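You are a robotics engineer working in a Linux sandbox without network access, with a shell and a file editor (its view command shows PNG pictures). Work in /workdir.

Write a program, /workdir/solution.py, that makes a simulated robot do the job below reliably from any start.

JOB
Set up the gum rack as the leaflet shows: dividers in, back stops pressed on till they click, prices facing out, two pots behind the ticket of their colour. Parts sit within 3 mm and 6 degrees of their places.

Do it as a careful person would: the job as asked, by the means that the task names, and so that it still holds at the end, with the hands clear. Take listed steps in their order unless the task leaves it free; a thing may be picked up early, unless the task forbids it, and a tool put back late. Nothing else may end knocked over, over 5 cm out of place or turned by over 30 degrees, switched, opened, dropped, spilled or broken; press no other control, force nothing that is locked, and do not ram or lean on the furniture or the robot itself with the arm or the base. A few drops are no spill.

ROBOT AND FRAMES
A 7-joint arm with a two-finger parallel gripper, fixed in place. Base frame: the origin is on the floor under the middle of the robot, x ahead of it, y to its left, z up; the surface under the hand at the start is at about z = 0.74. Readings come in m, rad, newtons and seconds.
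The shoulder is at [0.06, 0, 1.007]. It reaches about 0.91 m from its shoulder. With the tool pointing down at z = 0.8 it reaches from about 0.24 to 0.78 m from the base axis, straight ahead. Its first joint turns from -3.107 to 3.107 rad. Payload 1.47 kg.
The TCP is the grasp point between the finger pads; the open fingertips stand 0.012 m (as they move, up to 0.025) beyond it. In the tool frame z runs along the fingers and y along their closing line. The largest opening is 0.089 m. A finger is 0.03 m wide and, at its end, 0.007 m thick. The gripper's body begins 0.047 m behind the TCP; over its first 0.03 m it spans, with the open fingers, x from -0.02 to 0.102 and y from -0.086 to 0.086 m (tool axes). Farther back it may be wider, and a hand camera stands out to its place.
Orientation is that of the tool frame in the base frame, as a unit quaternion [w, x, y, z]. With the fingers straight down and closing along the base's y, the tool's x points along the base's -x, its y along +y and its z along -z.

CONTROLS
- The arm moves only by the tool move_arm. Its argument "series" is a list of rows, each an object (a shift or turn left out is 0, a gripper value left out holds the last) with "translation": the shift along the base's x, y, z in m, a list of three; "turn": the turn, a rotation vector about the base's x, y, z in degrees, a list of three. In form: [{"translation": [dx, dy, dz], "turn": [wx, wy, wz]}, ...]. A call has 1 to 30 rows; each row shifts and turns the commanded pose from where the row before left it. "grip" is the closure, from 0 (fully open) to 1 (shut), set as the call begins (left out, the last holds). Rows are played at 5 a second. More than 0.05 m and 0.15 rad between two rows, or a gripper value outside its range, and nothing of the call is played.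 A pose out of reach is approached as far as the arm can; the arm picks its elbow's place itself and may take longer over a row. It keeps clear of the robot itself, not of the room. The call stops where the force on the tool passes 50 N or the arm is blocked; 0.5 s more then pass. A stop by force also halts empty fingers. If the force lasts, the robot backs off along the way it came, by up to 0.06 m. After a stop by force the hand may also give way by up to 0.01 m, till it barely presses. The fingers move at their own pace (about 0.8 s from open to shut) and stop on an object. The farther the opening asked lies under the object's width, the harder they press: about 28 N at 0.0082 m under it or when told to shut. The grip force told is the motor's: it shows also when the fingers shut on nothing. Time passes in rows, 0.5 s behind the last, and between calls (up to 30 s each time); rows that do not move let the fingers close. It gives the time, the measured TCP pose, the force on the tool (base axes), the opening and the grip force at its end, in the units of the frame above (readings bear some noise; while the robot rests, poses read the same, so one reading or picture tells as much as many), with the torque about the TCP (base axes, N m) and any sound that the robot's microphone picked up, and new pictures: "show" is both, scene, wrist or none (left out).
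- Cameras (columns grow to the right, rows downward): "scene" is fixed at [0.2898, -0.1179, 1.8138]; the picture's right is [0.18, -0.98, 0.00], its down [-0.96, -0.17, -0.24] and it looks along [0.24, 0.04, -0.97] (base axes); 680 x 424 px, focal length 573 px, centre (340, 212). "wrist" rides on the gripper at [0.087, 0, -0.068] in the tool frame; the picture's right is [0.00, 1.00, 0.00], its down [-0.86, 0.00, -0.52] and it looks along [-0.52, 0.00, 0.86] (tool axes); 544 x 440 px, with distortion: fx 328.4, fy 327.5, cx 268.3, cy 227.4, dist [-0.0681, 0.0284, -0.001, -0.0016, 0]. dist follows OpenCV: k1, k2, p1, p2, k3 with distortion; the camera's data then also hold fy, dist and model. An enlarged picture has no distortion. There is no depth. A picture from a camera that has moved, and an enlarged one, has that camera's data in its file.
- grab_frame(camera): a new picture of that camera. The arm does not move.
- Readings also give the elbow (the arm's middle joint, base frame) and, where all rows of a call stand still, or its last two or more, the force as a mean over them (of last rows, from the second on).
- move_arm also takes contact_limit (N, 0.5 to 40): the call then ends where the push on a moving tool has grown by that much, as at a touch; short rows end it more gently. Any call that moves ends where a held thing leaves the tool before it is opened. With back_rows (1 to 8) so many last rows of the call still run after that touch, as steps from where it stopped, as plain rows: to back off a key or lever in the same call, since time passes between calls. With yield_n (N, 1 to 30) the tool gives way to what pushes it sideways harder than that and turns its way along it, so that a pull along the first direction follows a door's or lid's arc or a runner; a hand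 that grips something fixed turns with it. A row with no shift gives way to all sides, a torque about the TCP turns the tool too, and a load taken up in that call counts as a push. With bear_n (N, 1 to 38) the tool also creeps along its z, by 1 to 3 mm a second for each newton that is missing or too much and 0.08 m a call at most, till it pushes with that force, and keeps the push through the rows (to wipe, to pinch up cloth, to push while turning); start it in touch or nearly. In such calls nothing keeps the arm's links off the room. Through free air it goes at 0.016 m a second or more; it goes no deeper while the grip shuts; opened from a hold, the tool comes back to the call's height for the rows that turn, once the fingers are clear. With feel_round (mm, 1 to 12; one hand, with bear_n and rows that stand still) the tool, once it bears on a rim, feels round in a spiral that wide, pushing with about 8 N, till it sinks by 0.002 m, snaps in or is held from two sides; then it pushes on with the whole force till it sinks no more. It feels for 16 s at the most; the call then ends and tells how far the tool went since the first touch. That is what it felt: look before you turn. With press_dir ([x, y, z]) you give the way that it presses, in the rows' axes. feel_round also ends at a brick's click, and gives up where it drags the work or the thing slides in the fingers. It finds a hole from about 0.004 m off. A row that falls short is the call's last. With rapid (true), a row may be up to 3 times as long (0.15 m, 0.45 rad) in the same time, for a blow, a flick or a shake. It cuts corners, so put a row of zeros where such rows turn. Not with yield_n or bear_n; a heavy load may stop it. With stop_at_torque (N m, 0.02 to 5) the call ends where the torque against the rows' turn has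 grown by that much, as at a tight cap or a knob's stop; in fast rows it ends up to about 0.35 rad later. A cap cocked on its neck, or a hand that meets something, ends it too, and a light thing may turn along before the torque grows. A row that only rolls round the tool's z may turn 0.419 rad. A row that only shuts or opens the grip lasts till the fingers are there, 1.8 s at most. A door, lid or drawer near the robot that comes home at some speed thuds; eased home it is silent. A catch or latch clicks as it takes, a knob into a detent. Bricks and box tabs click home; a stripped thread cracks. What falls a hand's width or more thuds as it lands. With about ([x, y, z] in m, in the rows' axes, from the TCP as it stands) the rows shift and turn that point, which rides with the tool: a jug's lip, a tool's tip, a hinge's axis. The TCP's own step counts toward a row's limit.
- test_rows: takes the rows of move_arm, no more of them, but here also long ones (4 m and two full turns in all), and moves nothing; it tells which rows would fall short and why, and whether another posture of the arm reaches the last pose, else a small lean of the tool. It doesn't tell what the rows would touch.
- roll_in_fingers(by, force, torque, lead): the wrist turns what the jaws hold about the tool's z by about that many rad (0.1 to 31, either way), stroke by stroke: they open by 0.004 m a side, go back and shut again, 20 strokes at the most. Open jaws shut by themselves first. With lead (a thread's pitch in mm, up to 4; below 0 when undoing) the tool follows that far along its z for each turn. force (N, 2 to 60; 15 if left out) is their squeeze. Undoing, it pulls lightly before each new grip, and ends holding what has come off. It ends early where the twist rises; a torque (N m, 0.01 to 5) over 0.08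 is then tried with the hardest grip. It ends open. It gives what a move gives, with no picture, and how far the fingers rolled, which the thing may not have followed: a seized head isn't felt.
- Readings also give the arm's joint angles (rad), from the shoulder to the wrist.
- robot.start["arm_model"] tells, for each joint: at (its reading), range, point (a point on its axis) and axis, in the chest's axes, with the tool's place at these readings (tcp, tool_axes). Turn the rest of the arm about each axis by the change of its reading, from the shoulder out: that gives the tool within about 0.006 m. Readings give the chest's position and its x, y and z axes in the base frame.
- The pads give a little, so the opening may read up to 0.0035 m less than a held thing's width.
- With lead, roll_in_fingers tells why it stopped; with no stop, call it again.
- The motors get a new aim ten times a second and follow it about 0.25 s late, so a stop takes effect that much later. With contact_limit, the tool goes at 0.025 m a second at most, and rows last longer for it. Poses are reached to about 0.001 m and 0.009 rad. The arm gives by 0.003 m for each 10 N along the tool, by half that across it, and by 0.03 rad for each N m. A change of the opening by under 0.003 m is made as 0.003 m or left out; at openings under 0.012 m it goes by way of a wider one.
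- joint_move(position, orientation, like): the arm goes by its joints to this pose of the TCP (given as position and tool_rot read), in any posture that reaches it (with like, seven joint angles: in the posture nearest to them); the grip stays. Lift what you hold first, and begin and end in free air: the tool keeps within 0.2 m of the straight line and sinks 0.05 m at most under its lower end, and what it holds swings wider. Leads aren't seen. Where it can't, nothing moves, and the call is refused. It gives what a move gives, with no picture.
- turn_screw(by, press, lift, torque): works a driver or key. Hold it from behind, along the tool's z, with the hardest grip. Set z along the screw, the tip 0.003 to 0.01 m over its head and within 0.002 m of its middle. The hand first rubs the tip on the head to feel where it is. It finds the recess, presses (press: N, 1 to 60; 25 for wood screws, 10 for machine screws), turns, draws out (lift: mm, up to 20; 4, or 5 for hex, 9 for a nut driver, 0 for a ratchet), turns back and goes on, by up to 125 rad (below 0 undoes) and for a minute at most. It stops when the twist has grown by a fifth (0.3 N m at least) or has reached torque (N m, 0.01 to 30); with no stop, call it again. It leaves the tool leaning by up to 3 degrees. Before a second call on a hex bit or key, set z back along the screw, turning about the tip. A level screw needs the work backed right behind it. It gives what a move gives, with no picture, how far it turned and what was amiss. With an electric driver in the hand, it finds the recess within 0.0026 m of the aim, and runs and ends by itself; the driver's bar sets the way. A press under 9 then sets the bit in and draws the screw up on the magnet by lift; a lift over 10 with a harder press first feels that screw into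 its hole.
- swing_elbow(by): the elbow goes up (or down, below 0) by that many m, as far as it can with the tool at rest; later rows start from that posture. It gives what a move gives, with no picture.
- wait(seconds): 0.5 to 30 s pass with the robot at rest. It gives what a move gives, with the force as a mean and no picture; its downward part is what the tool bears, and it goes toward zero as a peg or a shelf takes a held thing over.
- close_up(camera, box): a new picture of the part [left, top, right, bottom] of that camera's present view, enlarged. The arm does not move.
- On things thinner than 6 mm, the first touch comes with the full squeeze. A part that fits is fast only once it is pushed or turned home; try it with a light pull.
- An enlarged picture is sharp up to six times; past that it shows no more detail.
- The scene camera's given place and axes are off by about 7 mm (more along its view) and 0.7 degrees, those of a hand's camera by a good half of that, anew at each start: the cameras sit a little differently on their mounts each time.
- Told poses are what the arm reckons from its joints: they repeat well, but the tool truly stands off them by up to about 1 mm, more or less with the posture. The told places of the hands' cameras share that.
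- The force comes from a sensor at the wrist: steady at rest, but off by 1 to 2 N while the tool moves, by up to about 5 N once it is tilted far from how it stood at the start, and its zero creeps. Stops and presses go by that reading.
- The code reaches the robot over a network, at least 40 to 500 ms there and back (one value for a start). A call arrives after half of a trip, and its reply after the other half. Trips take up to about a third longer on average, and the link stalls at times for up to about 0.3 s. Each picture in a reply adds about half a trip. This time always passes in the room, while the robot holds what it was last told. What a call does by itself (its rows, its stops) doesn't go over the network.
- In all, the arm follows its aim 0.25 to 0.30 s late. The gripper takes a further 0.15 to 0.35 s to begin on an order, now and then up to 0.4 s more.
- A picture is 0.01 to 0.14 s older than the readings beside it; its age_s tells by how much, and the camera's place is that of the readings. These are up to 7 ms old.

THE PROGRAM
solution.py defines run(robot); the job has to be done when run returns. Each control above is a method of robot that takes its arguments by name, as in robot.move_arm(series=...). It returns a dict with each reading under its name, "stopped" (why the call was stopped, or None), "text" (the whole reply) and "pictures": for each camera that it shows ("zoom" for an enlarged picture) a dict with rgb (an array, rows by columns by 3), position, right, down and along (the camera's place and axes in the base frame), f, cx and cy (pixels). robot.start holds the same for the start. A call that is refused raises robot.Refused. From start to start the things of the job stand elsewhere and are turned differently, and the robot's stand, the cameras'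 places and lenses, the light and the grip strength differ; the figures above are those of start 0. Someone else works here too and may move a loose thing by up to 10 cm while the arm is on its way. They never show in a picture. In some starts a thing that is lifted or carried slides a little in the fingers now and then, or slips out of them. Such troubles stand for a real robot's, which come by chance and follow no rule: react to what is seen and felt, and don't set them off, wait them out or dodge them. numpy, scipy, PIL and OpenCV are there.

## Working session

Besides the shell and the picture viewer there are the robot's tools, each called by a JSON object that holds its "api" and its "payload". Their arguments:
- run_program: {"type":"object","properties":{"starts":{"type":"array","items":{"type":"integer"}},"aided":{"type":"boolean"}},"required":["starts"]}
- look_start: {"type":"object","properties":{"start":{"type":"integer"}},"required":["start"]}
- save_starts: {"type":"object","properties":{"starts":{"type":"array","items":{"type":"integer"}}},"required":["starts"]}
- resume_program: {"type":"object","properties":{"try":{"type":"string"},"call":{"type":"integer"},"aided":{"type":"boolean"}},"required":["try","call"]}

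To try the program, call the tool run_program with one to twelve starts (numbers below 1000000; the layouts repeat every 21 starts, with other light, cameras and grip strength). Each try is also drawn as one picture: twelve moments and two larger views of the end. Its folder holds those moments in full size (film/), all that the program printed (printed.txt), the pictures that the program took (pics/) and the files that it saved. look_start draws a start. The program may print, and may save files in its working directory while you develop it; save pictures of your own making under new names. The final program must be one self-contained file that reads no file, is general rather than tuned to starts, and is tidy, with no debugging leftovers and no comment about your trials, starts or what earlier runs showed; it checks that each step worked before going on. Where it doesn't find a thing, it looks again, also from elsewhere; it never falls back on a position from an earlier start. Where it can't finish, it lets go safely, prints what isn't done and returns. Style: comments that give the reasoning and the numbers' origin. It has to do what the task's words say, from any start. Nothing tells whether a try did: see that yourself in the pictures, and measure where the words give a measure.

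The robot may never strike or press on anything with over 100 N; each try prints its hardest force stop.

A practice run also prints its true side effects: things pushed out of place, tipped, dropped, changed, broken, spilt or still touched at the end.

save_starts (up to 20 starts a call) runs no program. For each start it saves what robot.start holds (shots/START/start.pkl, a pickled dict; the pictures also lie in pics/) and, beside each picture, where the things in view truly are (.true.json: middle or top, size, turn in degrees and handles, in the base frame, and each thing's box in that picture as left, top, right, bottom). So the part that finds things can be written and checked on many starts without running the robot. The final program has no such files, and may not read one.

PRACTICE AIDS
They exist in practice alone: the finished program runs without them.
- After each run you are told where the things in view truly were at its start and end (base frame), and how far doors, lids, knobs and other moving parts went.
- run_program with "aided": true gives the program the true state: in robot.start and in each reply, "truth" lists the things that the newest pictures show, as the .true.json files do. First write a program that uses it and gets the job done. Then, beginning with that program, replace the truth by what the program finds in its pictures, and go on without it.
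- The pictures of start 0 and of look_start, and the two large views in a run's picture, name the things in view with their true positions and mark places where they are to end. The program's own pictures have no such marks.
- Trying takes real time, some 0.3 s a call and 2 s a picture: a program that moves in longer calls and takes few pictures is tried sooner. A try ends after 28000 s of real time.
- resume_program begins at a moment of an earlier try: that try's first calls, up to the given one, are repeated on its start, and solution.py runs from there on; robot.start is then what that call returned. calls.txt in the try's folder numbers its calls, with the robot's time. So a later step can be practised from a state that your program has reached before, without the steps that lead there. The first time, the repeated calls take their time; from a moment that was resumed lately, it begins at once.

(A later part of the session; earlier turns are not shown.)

View /workdir/dev/m.png

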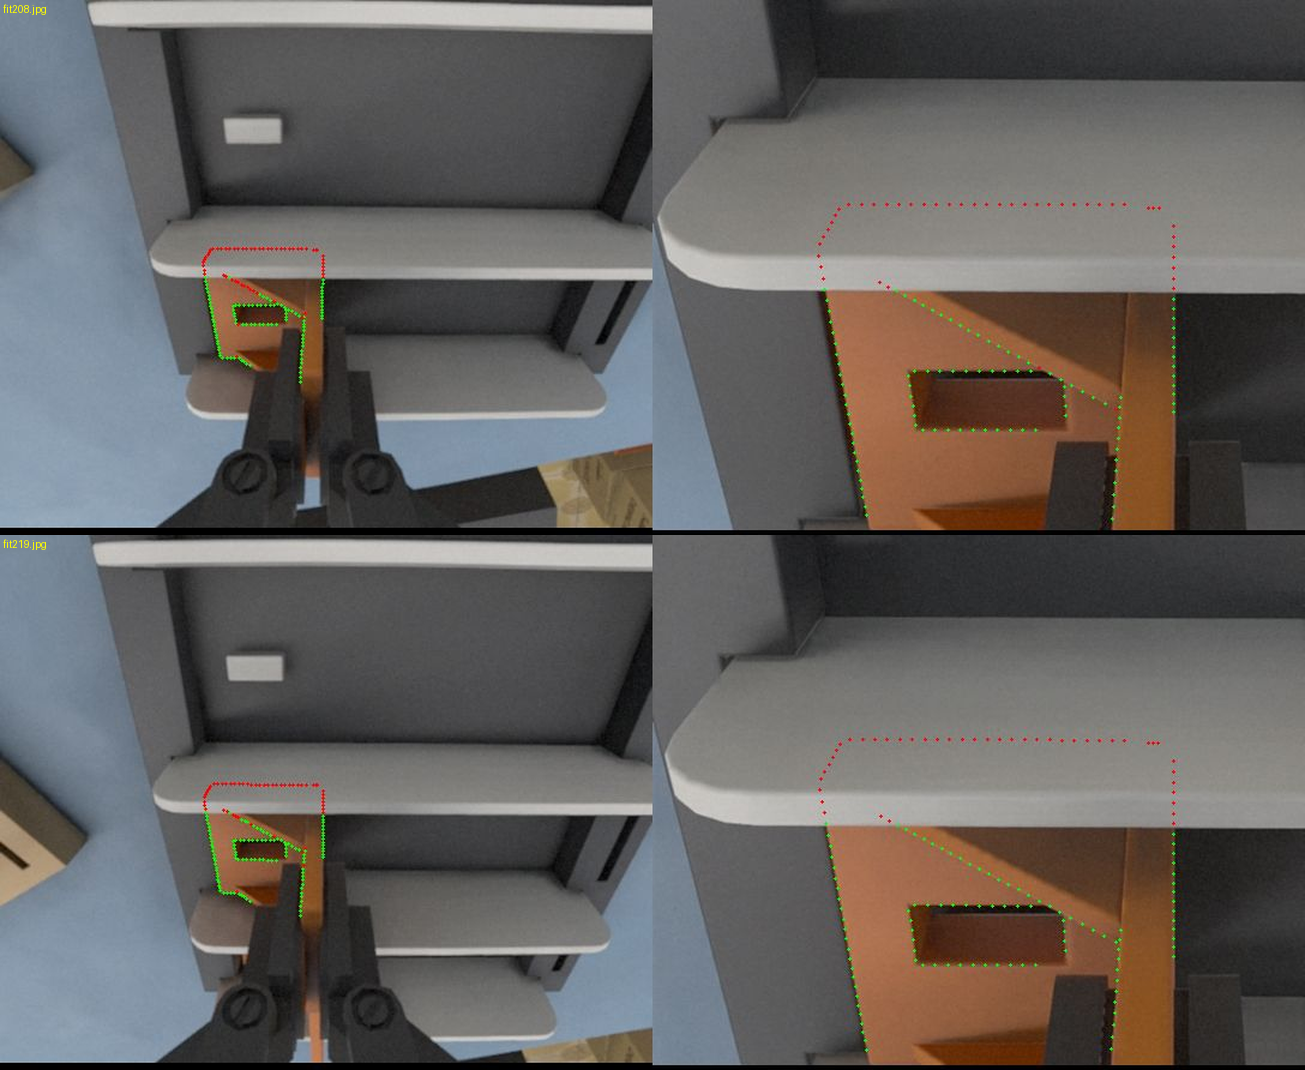

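```bash
cd /workdir/dev && wc -l p*.py dbg.py && cat p6_job.py
```

```text
   280 p1_shapes.py
   395 p2_vision.py
   277 p3_arm.py
   219 p4_parts.py
   325 p5_scene.py
   479 p6_job.py
    91 dbg.py
  2066 total


# ---------------------------------------------------------------- planning a move

MOST_LEAN = 76 * DEG            # beyond this the wrist comes down on the table


@dataclass(eq=False)
class Pick:
    """A grip on a part that stands or lies at a pose."""
    part: np.ndarray
    grip: Grip
    cost: float = 0.0


@functools.cache
def hand_shape(opening):
    return finger_shape(opening) + HAND_BODY


def lean_cost(tool):
    """Upright is best; leaning, the camera had better be on the high side."""
    lean = lean_of(tool)
    return lean + lean ** 2 + 0.2 * (tool[2, 0] < -0.02)


class Planner:
    """Chooses how to grip a part, and where to take it with that grip."""

    def __init__(self, scene, kind, part):
        self.scene, self.arm, self.kind, self.part = scene, scene.arm, kind, part
        self.clutter, self.itself = Clutter(scene.pieces()), Clutter(bodies(kind.shape))
        self.pick_strain = functools.cache(self.pick_strain)
        self.onward_strain = functools.cache(self.onward_strain)

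    def strain(self, tool, grip):
        """Like Arm.strain, for gripping or letting go here, with the way in and out."""
        arm, load = self.arm, moved(self.kind.shape, inv(grip.tool))
        shut, wide = hand_shape(grip.width + 2 * MM), hand_shape(grip.opening)
        if heights(shut, tool)[0] < arm.level + (-1.5 if grip.by_tips else 1) * MM:
            return np.inf
        total = arm.strain(tool, load)
        if total < np.inf:
            total += 0.3 * arm.strain(backed(tool), [])
        if total == np.inf:
            return total
        way = [backed(tool, HOVER * k / 3) for k in range(4)]
        way += [raised(backed(tool), k * 0.025) for k in (1, 2, 3)]
        # The hand's shape is drawn about 1.5 mm too large.
        room = 1.5 * MM + min([self.clutter.room(shut, tool)]
                              + [self.clutter.room(wide, each) for each in way])
        return total + 2 * shortfall(room, 5 * MM) if room > 0 else np.inf

    def pick_strain(self, pick):
        grip, tool = pick.grip, gripping(pick.part, pick.grip)
        if (self.itself.room(hand_shape(grip.width + 2 * MM), grip.tool) < 0
                or self.itself.room(hand_shape(grip.opening), inv(pick.part) @ tool) < 0):
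            return np.inf
        return self.strain(tool, grip)

    def picks(self):
        """The grips that come from above, with the jaws not too far from level."""
        found = []
        for twin, grip in itertools.product(self.kind.twins, self.kind.grips):
            tool = self.part @ twin @ grip.tool
            if lean_of(tool) < MOST_LEAN and abs(tool[2, 1]) < 0.75:
                turn = wrap(heading_of(tool) - self.arm.azimuth(tool[:3, 3]))
                cost = lean_cost(tool) * (1 + 3 * grip.by_tips) + 6 * abs(grip.roll) + 0.05 * abs(turn)
                found.append(Pick(self.part @ twin, grip, cost))
        return found

    def straight_in(self, goal):
        """The easiest pick with which the part can go to its goal, or None."""
        place = self.scene.pose_of(goal)
        at_goal = functools.cache(lambda grip: self.strain(place @ grip.tool, grip))

        def strain(pick):
            first = self.pick_strain(pick)
            return first if first == np.inf else first + at_goal(pick.grip)

        cost, pick = easiest([(pick.cost + lean_cost(pick.grip.tool), pick)
                              for pick in self.picks() if pick.grip.seats], strain)
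        log("  direct", cost)  #DBG
        return pick

    def rests(self):
        """(cost, goals) for each attitude in which the part may be set down and gripped anew.
        Upright is best. What cannot be stood up at once goes on end into the dividers' stand,
        or as it lies on to open ground."""
        scene, kind = self.scene, self.kind
        size = norm(corners_of(kind.shape) - middle_of(kind.shape), axis=1).max()
        table = [(None, spot @ tipped(z=yaw)) for spot in scene.bare_spots(self.part[:3, 3], size + 0.012)
                 for yaw in range(0, 360, 30)]
        rests = [(3 * is_flat(kind), np.eye(4), table), (20, pose(axes=self.part[:3, :3]), table)]
        if is_flat(kind):
            scene.take_stock(DIVIDERS)
            scene.forget(kind, self.part)
            self.clutter = Clutter(scene.pieces())
            slots = [(DIVIDERS, slot @ turn) for slot in DIVIDER_SLOTS for turn in (np.eye(4), HALF_TURN)
                     if all(apart(slot, full) > 0.015 for _, full in scene.inside[DIVIDERS])]
            rests += [(6 * bool(angle), tipped(y=angle), slots) for angle in (0, -90, 90)]
        else:
            # Let go from such a tilt, half of what topples them, they rock back on to their feet.
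            tilt = 10 if is_pot(kind) else 20
            rests += [(0.6, tipped(*turn), table)
                      for turn in ((tilt, 0), (-tilt, 0), (0, tilt), (0, -tilt))]
        return [(cost, [Goal(holder, seat, resting(kind.shape, turn), STAND_FIT) for holder, seat in places])
                for cost, turn, places in rests if places]

    def best_goal(self, grip, goals):
        """(cost, place) of the best of these places to leave the part with this grip."""
        options = []
        for goal in goals:
            place = self.scene.pose_of(goal)
            out, top = place[:2, 3] - self.arm.shoulder[:2], place[:2, 2]
            if apart(place, self.part) > 0.015 or np.abs(place - self.part)[:3, 2].max() > 0.3:
                # The next grip will come from the part's top, which had better face the robot.
                options.append((0.5 * apart(place, self.part) + 0.8 * (top @ unit(out) + norm(top)),
                                goal))
        return easiest(options, lambda goal: self.onward_strain(goal)
                       + self.strain(self.scene.pose_of(goal) @ grip.tool, grip))

    def onward_strain(self, goal):
        """The strain of gripping the part there again from above, either way round."""
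        seat = self.scene.frame(goal.holder) @ goal.seat
        return min(2.0, max(self.arm.strain(seat @ hand((0, 0, 0.05), heading), [])
                            for heading in (0, np.pi)))

    def by_way_of_rest(self, held=None):
        """(pick, goal) for setting the part down in a better way; `held` if it is in hand."""
        rests = self.rests()
        best_goal = functools.cache(lambda grip, rest: self.best_goal(grip, rests[rest][1]))
        options = [(pick.cost + cost + lean_cost(goals[0].rest @ pick.grip.tool), (pick, rest))
                   for pick in ([held] if held else self.picks())
                   for rest, (cost, goals) in enumerate(rests)
                   if lean_of(goals[0].rest @ pick.grip.tool) < MOST_LEAN]

        def strain(option):
            pick, rest = option
            first = 0.0 if held else self.pick_strain(pick)
            return first if first == np.inf else first + best_goal(pick.grip, rest)[0]

        cost, option = easiest(options, strain)
        log("  by rest", cost, len(options), option and option[1])  #DBG
        if option is None:
            raise Trouble(f"there is no way to move the {self.kind.name}")
        return option[0], best_goal(option[0].grip, option[1])[1]


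# ---------------------------------------------------------------- the job

class Job:
    """Takes the parts and puts them in, one by one."""

    def __init__(self, robot):
        self.arm = Arm(robot)
        self.scene = Scene(self.arm)
        self.kind = None            # of the part that is being worked on
        self.traces = []            # goals at which it may be, the likeliest first
        self.last = None            # its last known pose, once it has been handled
        self.grip = None            # while it is held
        self.held = None            # its pose in the tool frame, as last measured ...
        self.anchor = None          # ... and as the pads hold it, by all that is known

    def hold(self, held):
        self.held, self.arm.load = held, moved(self.kind.shape, held)

    # ---- taking a part

    def approach(self, tool):
        if not self.arm.creep(tool):
            self.arm.follow([backed(self.arm.tool, 0.02)])
            raise Trouble("the hand met something on its way down")

    def take(self, pick):
        arm, kind, grip = self.arm, self.kind, pick.grip
        log("take", kind.name, pick.part, "grip", grip.tool, grip.width * 1e3, grip.roll / DEG, "lean", lean_of(pick.part @ grip.tool) / DEG)  #DBG
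        arm.grip(grip.opening)
        hover = backed(gripping(pick.part, grip))
        arm.travel(hover)
        self.approach(hover)
        foot = (*apply(pick.part, grip.pinch)[:2], heights(kind.shape, pick.part)[0])
        rocks = is_flat(kind) and abs(pick.part[2, 1]) < 0.2
        spread = (2 * MM, 2 * MM, 0.4 * MM, 0.03 if rocks else 0.002, 0.002, 0.05)
        part, agreement = measure([arm.look()], kind.shape, pick.part, spread, 4 * MM,
                                  self.scene.pieces(), about=hand(foot, heading_of(hover)))
        log("  hover", part, untwist(inv(pick.part) @ part) * 1e3, agreement)  #DBG
        dbg_cmp(kind, part)  #DBG
        if agreement < 0.55:
            raise Trouble(f"the {kind.name} is not where it was")
        goal = gripping(part, grip)
        arm.follow([backed(goal)])
        self.approach(goal)
        if np.abs(step_between(arm.tool, goal) / GRID).max() > 0.7:
            arm.follow([goal])
        log("  at grasp", step_between(arm.tool, goal) * 1e3, arm.joints)  #DBG
        if np.abs(step_between(arm.tool, goal) / GRID).max() > 3:
            raise Trouble(f"the hand does not get to the {kind.name}")
        self.traces, self.last = [Goal(None, flat(*foot), pose(-np.array(foot)) @ part)], part
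        arm.grip(0)
        log("  gripped", arm.opening * 1e3)  #DBG
        if not -4 * MM < arm.opening - grip.width < 2.5 * MM or arm.opening < 2 * MM:
            self.let_go(grip.opening)
            raise Trouble(f"the fingers did not close on the {kind.name}")
        # The pads centre the part and turn it flat; along them it stays as it stood.
        pads = pose(apply(inv(grip.tool), grip.pinch))
        off = untwist(inv(pads) @ inv(arm.tool) @ part @ grip.tool @ pads)
        self.grip, arm.load_width = grip, grip.width
        self.anchor = pads @ twist(off * (1, 0, 1, 0, 1, 0)) @ inv(pads) @ inv(grip.tool)
        self.hold(self.anchor)
        arm.follow([arm.within_reach(raised(arm.tool, 0.02), 2 * MM)], 8 * MM)
        arm.headroom = HEADROOM
        log("  lifted", arm.opening * 1e3, arm.stopped)  #DBG

    def let_go(self, opening=None):
        arm = self.arm
        self.grip, arm.load = None, []
        arm.grip(arm.opening + WIDER if opening is None else opening)
        arm.follow([backed(arm.tool)], 0.012)
        arm.follow([arm.aloft(arm.tool)])
        arm.grip(FULL_OPENING)

    # ---- putting it in

    def foot(self, goal):
        """The frame at the held part's foot, which is to meet the goal's seat."""
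        return self.arm.tool @ self.held @ inv(goal.rest)

    def seat(self, goal):
        return self.scene.frame(goal.holder) @ goal.seat

    def height(self, goal):
        return self.foot(goal)[2, 3] - self.seat(goal)[2, 3]

    def over(self, goal, height):
        """The tool's pose with the part this high over its goal."""
        return raised(self.scene.pose_of(goal), height) @ inv(self.held)

    def see_held(self, goal):
        """Measures the part in the fingers, and returns the views. The pads hold it centred
        and flat, but it can slide and tip between them. One camera hardly tells depth, so
        the depth that is known is kept until the picture speaks against it."""
        arm, kind = self.arm, self.kind
        views = [arm.look(), arm.look(3, apply(self.foot(goal), (0, 0, 0.02)) + 0.025 * arm.tool[:3, 0])]
        for view in views:
            view.in_hand = finger_shape(arm.opening)
        dbg_dump(kind, views, self.anchor, arm)  #DBG
        for slack in (3 * MM, 7 * MM, 14 * MM, None):
            start = arm.tool @ self.anchor
            about = hand(apply(start, self.grip.pinch), heading_of(arm.tool))
            part, agreement = measure(views, kind.shape, start, (MM, 0.3 * MM, 0.4 * MM, 0.002, 0.006, 0.005),
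                                      2 * MM, about=about)
            shift = np.abs(untwist(inv(about) @ part @ inv(start) @ about))
            log("  held", untwist(inv(about) @ part @ inv(start) @ about) * 1e3, agreement)  #DBG
            dbg_cmp(kind, part)  #DBG
            if agreement > 0.6 and (slack is None or (shift[::2] < (1.5 * MM, 1.5 * MM, 0.025)).all()):
                break
            if slack is None:
                arm.play([STILL])       # the opening tells whether it is still there
                raise Trouble(f"the {kind.name} cannot be made out in the fingers")
            # Things slide down rather than sideways.
            part, agreement = measure(views, kind.shape, start, (MM, FIXED, 6 * MM, FIXED, 0.06, FIXED),
                                      slack, about=about)
            log("  SLID", untwist(inv(about) @ part @ inv(start) @ about) * 1e3, agreement)  #DBG
            if agreement > 0.6:
                self.anchor = inv(arm.tool) @ part
        self.hold(inv(arm.tool) @ part)
        for view in views:
            view.in_hand += arm.load
        return views

    def carry(self, goal):
        """Carries the part high over its goal, following the holder if that has been moved."""
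        for _ in range(4):
            before = self.seat(goal)
            self.arm.travel(self.over(goal, 0))
            if not self.scene.see(goal.holder, self.see_held(goal)[:1]):
                log("DECK MOVED?")  #DBG
                self.scene.visit(goal.holder)
            elif apart(before, self.seat(goal)) < 5 * MM:
                return
        raise Trouble(f"the {goal.holder.name} cannot be made out under the hand")

    def line_up(self, goal, seat):
        """Steps the arm on its grid until the part's marks are over their places. Tilting
        by one step moves the part's foot by about half a millimetre, which fills the gaps."""
        arm, play = self.arm, np.array(goal.fit.play) * MM
        marks = np.array(goal.fit.marks) * MM
        marks = np.vstack([marks, marks + (0, 0, 12 * MM)])
        near = np.insert(list(itertools.product((-1, 0, 1), repeat=5)), 2, 0, axis=1)
        for _ in range(8):
            exact = step_between(arm.tool, seat @ goal.rest @ inv(self.held)) * (1, 1, 0, 1, 1, 1)
            steps = np.vstack([STILL, (np.round(exact / GRID) + near) * GRID])
            points = apply(self.foot(goal), marks)
            after = points + steps[:, None, :3] + np.cross(steps[:, None, 3:], points - arm.tool[:3, 3])
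            miss = np.abs(apply(inv(seat), after) - marks)[..., :2] / play
            costs = miss.max(axis=(1, 2)) + 5 * norm(steps[:, 3:] - exact[3:], axis=1)
            log("  line", costs[0], costs.min(), steps[costs.argmin()] / GRID)  #DBG
            if costs[0] < max(0.45, costs.min() + 0.1):
                return
            arm.follow([stepped(arm.tool, steps[costs.argmin()])])

    def lower(self, goal, depth):
        """Lowers the part until it touches, slowly where a touch is to be expected."""
        for height, pace in ((depth - 3 * MM, 1.5 * MM), (4 * MM, 4 * MM), (-8 * MM, 1.5 * MM)):
            if not self.arm.creep(raised(self.arm.tool, height - self.height(goal)), pace):
                break
        log("  down", self.height(goal) * 1e3, self.arm.stopped, untwist(inv(self.seat(goal)) @ self.foot(goal)) * 1e3)  #DBG

    def press(self, goal):
        """Presses a back stop on, no harder than it takes to make it click."""
        for force in (12, 20, 29, 38):
            self.arm.play([STILL] * 5, bear_n=force, press_dir=[0, 0, -1])
            log("  pressed", self.height(goal) * 1e3, force, self.arm.sounds)  #DBG
            if self.clicked():
                return

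    def clicked(self):
        return "snap" in self.arm.sounds or "click" in self.arm.sounds

    def insert(self, goal):
        """Puts the part into the deck or a stand; where it catches, tries a little aside."""
        arm, depth = self.arm, goal.fit.depth * MM
        self.carry(goal)
        for attempt, aside in enumerate(np.array([0, 0, 0.9, -0.9, 0]) * MM):
            free = arm.creep(self.over(goal, depth + 4 * MM))
            if not self.scene.see(goal.holder, self.see_held(goal), 0.4):
                self.carry(goal)
                continue
            if not free or self.height(goal) < depth + 2 * MM:
                continue
            self.line_up(goal, self.seat(goal) @ flat(0, aside))
            self.lower(goal, depth)
            caught = self.height(goal) - depth
            if caught > -4 * MM and not is_pot(self.kind):
                if caught < 6 * MM:     # it stands on the rim, which tells how deep it is held
                    self.anchor = inv(arm.tool) @ raised(arm.tool @ self.held, -caught)
                    self.hold(self.anchor)
                if attempt == 0:
                    continue
                arm.play([STILL] * 5, bear_n=8, feel_round=3, press_dir=[0, 0, -1])
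                log("  felt", self.height(goal) * 1e3, arm.stopped, untwist(inv(self.seat(goal)) @ self.foot(goal)) * 1e3)  #DBG
            if self.kind is A_STOP and self.height(goal) < depth - 2 * MM:
                self.press(goal)
            if self.clicked() if self.kind is A_STOP else self.height(goal) < 8 * MM:
                return
        raise Trouble(f"the {self.kind.name} does not go in")

    def put(self, goal):
        arm = self.arm
        log("put", goal.holder and goal.holder.name, self.scene.pose_of(goal), "lean", lean_of(self.over(goal, 0)) / DEG)  #DBG
        self.traces = [goal] + self.traces[-1:]
        if goal.holder is None:
            arm.travel(self.over(goal, 0))
            if not arm.creep(self.over(goal, 0.02)):
                raise Trouble("the table is not bare there")
            self.lower(goal, 0.012)
        else:
            self.insert(goal)
        self.traces, self.last = [goal], arm.tool @ self.held
        arm.headroom = max(HEADROOM, heights(self.kind.shape, self.last)[1] - arm.level + 0.012)
        self.let_go()

    def set_aside(self):
        """Frees the hand by setting the held part down at a safe place."""
        part, grip = self.arm.tool @ self.held, replace(self.grip, tool=inv(self.held))
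        self.put(Planner(self.scene, self.kind, part).by_way_of_rest(Pick(part, grip))[1])

    def note_slip(self):
        """A part that falls at a place where it was meant to be may well have landed there.
        It may also stand higher than anything else, up to a divider's length."""
        self.last = self.arm.tool @ self.held
        log("TROUBLE SLIP", self.kind.name, self.last, self.arm.sounds)  #DBG
        print("slip", self.kind.name, self.last[:3, 3].round(3), self.arm.sounds)  #DBG
        self.traces = [goal for goal in self.traces if apart(self.scene.pose_of(goal), self.last) < 0.03]
        self.arm.headroom = 0.18
        self.let_go()

    # ---- a step

    def find(self):
        """The pose of the part that is being worked on, or else of a fresh one."""
        scene, kind, part = self.scene, self.kind, None
        if self.last is None:
            with contextlib.suppress(Trouble):
                goal = scene.locate(kind)
                part = scene.pose_of(goal)
                scene.forget(kind, part)
                part = scene.confirm(kind, goal) if is_ticket(kind) else part
        for goal in self.traces:
            part = scene.confirm(kind, goal) if part is None else part
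        if part is None:
            part = scene.hunt(kind, None if self.last is None else self.last[:3, 3])
            log("FOUND", kind.name, part)  #DBG
            dbg_cmp(kind, part)  #DBG
            self.traces, self.last = [], part
        scene.forget(kind, part)
        self.arm.headroom = max(HEADROOM, heights(kind.shape, part)[1] - self.arm.level + 0.012)
        return part

    def is_seated(self, part, goal):
        """The job allows 3 mm and 6 degrees; 0.6 mm is left for the error of measuring."""
        marks = np.array(goal.fit.marks) * MM
        miss = min(norm(apply(part @ twin, marks) - apply(self.seat(goal), marks), axis=1).max()
                   for twin in self.kind.twins)
        log("  seated?", miss * 1e3, tilt_of(part) / DEG)  #DBG
        return miss < 2.4 * MM and tilt_of(part) < 6 * DEG

    def fit_part(self, kind, goal, check=False):
        """Works on one part until it is seen in its place. With `check` it should be there."""
        arm, scene, reason = self.arm, self.scene, "it does not stay in its place"
        self.kind, self.traces, self.last, arm.sounds = kind, [], None, ""
        if check:
            self.traces, self.last = [goal], scene.pose_of(goal)
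            scene.forget(kind, self.last)
        for _ in range(14):
            try:
                if self.grip:
                    self.set_aside()
                part = self.find()
                if self.clicked() if kind is A_STOP else self.is_seated(part, goal):
                    scene.inside[THE_DECK].append((kind.shape, inv(scene.frame(THE_DECK)) @ part))
                    log("DONE", kind.name, untwist(inv(self.seat(goal)) @ part) * 1e3)  #DBG
                    dbg_seat(kind, goal.seat)  #DBG
                    return
                planner = Planner(scene, kind, part)
                pick, target = planner.straight_in(goal), goal
                if pick is None:
                    pick, target = planner.by_way_of_rest()
                self.take(pick)
                dbg_drop(self, goal)  #DBG
                self.put(target)
            except Slipped:
                self.note_slip()
            except (Trouble, arm.robot.Refused) as trouble:
                log("TROUBLE", trouble)  #DBG
                reason = trouble
        raise Trouble(reason)

    def get_ready(self):
        """Calibrates the camera, finds everything, and returns the leaflet's steps."""
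        arm, scene = self.arm, self.scene
        arm.sit_up(arm.outlook(arm.azimuth(arm.tool[:3, 3])))
        fingers = scene.see_fingers()
        lanes = scene.read_leaflet(scene.survey())
        if not any(scene.calibrate(fingers) for _ in range(3)):
            raise Trouble("the camera cannot be calibrated on the deck")
        return steps_for(lanes)

    def give_up(self):
        """Leaves the hand empty and clear of everything."""
        arm = self.arm
        for _ in range(2):
            with contextlib.suppress(Trouble, arm.robot.Refused):
                if self.grip:
                    self.set_aside()
        if self.grip:
            with contextlib.suppress(Slipped):
                arm.creep(raised(arm.tool, arm.level - heights(self.kind.shape, arm.tool @ self.held)[0]))
            self.let_go()
        arm.follow([arm.aloft(arm.tool)])


def run(robot):
    dbg_start(robot)  #DBG
    job, to_do = Job(robot), None
    try:
        steps = job.get_ready()
        # What merely stands in the deck can be nudged by later parts, so it is checked again.
        to_do = [(kind, goal, False) for kind, goal in steps]
        to_do += [(kind, goal, True) for kind, goal in steps if is_ticket(kind) or is_pot(kind)]
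        while to_do:
            job.fit_part(*to_do[0])
            del to_do[0]
        print("The rack is set up.")
    except (Trouble, robot.Refused) as trouble:
        job.give_up()
        names = [kind.name for kind, _, check in to_do or () if check == to_do[0][2]]
        print(f"Not done: {', '.join(names) or 'the whole rack'} ({trouble}).")
```

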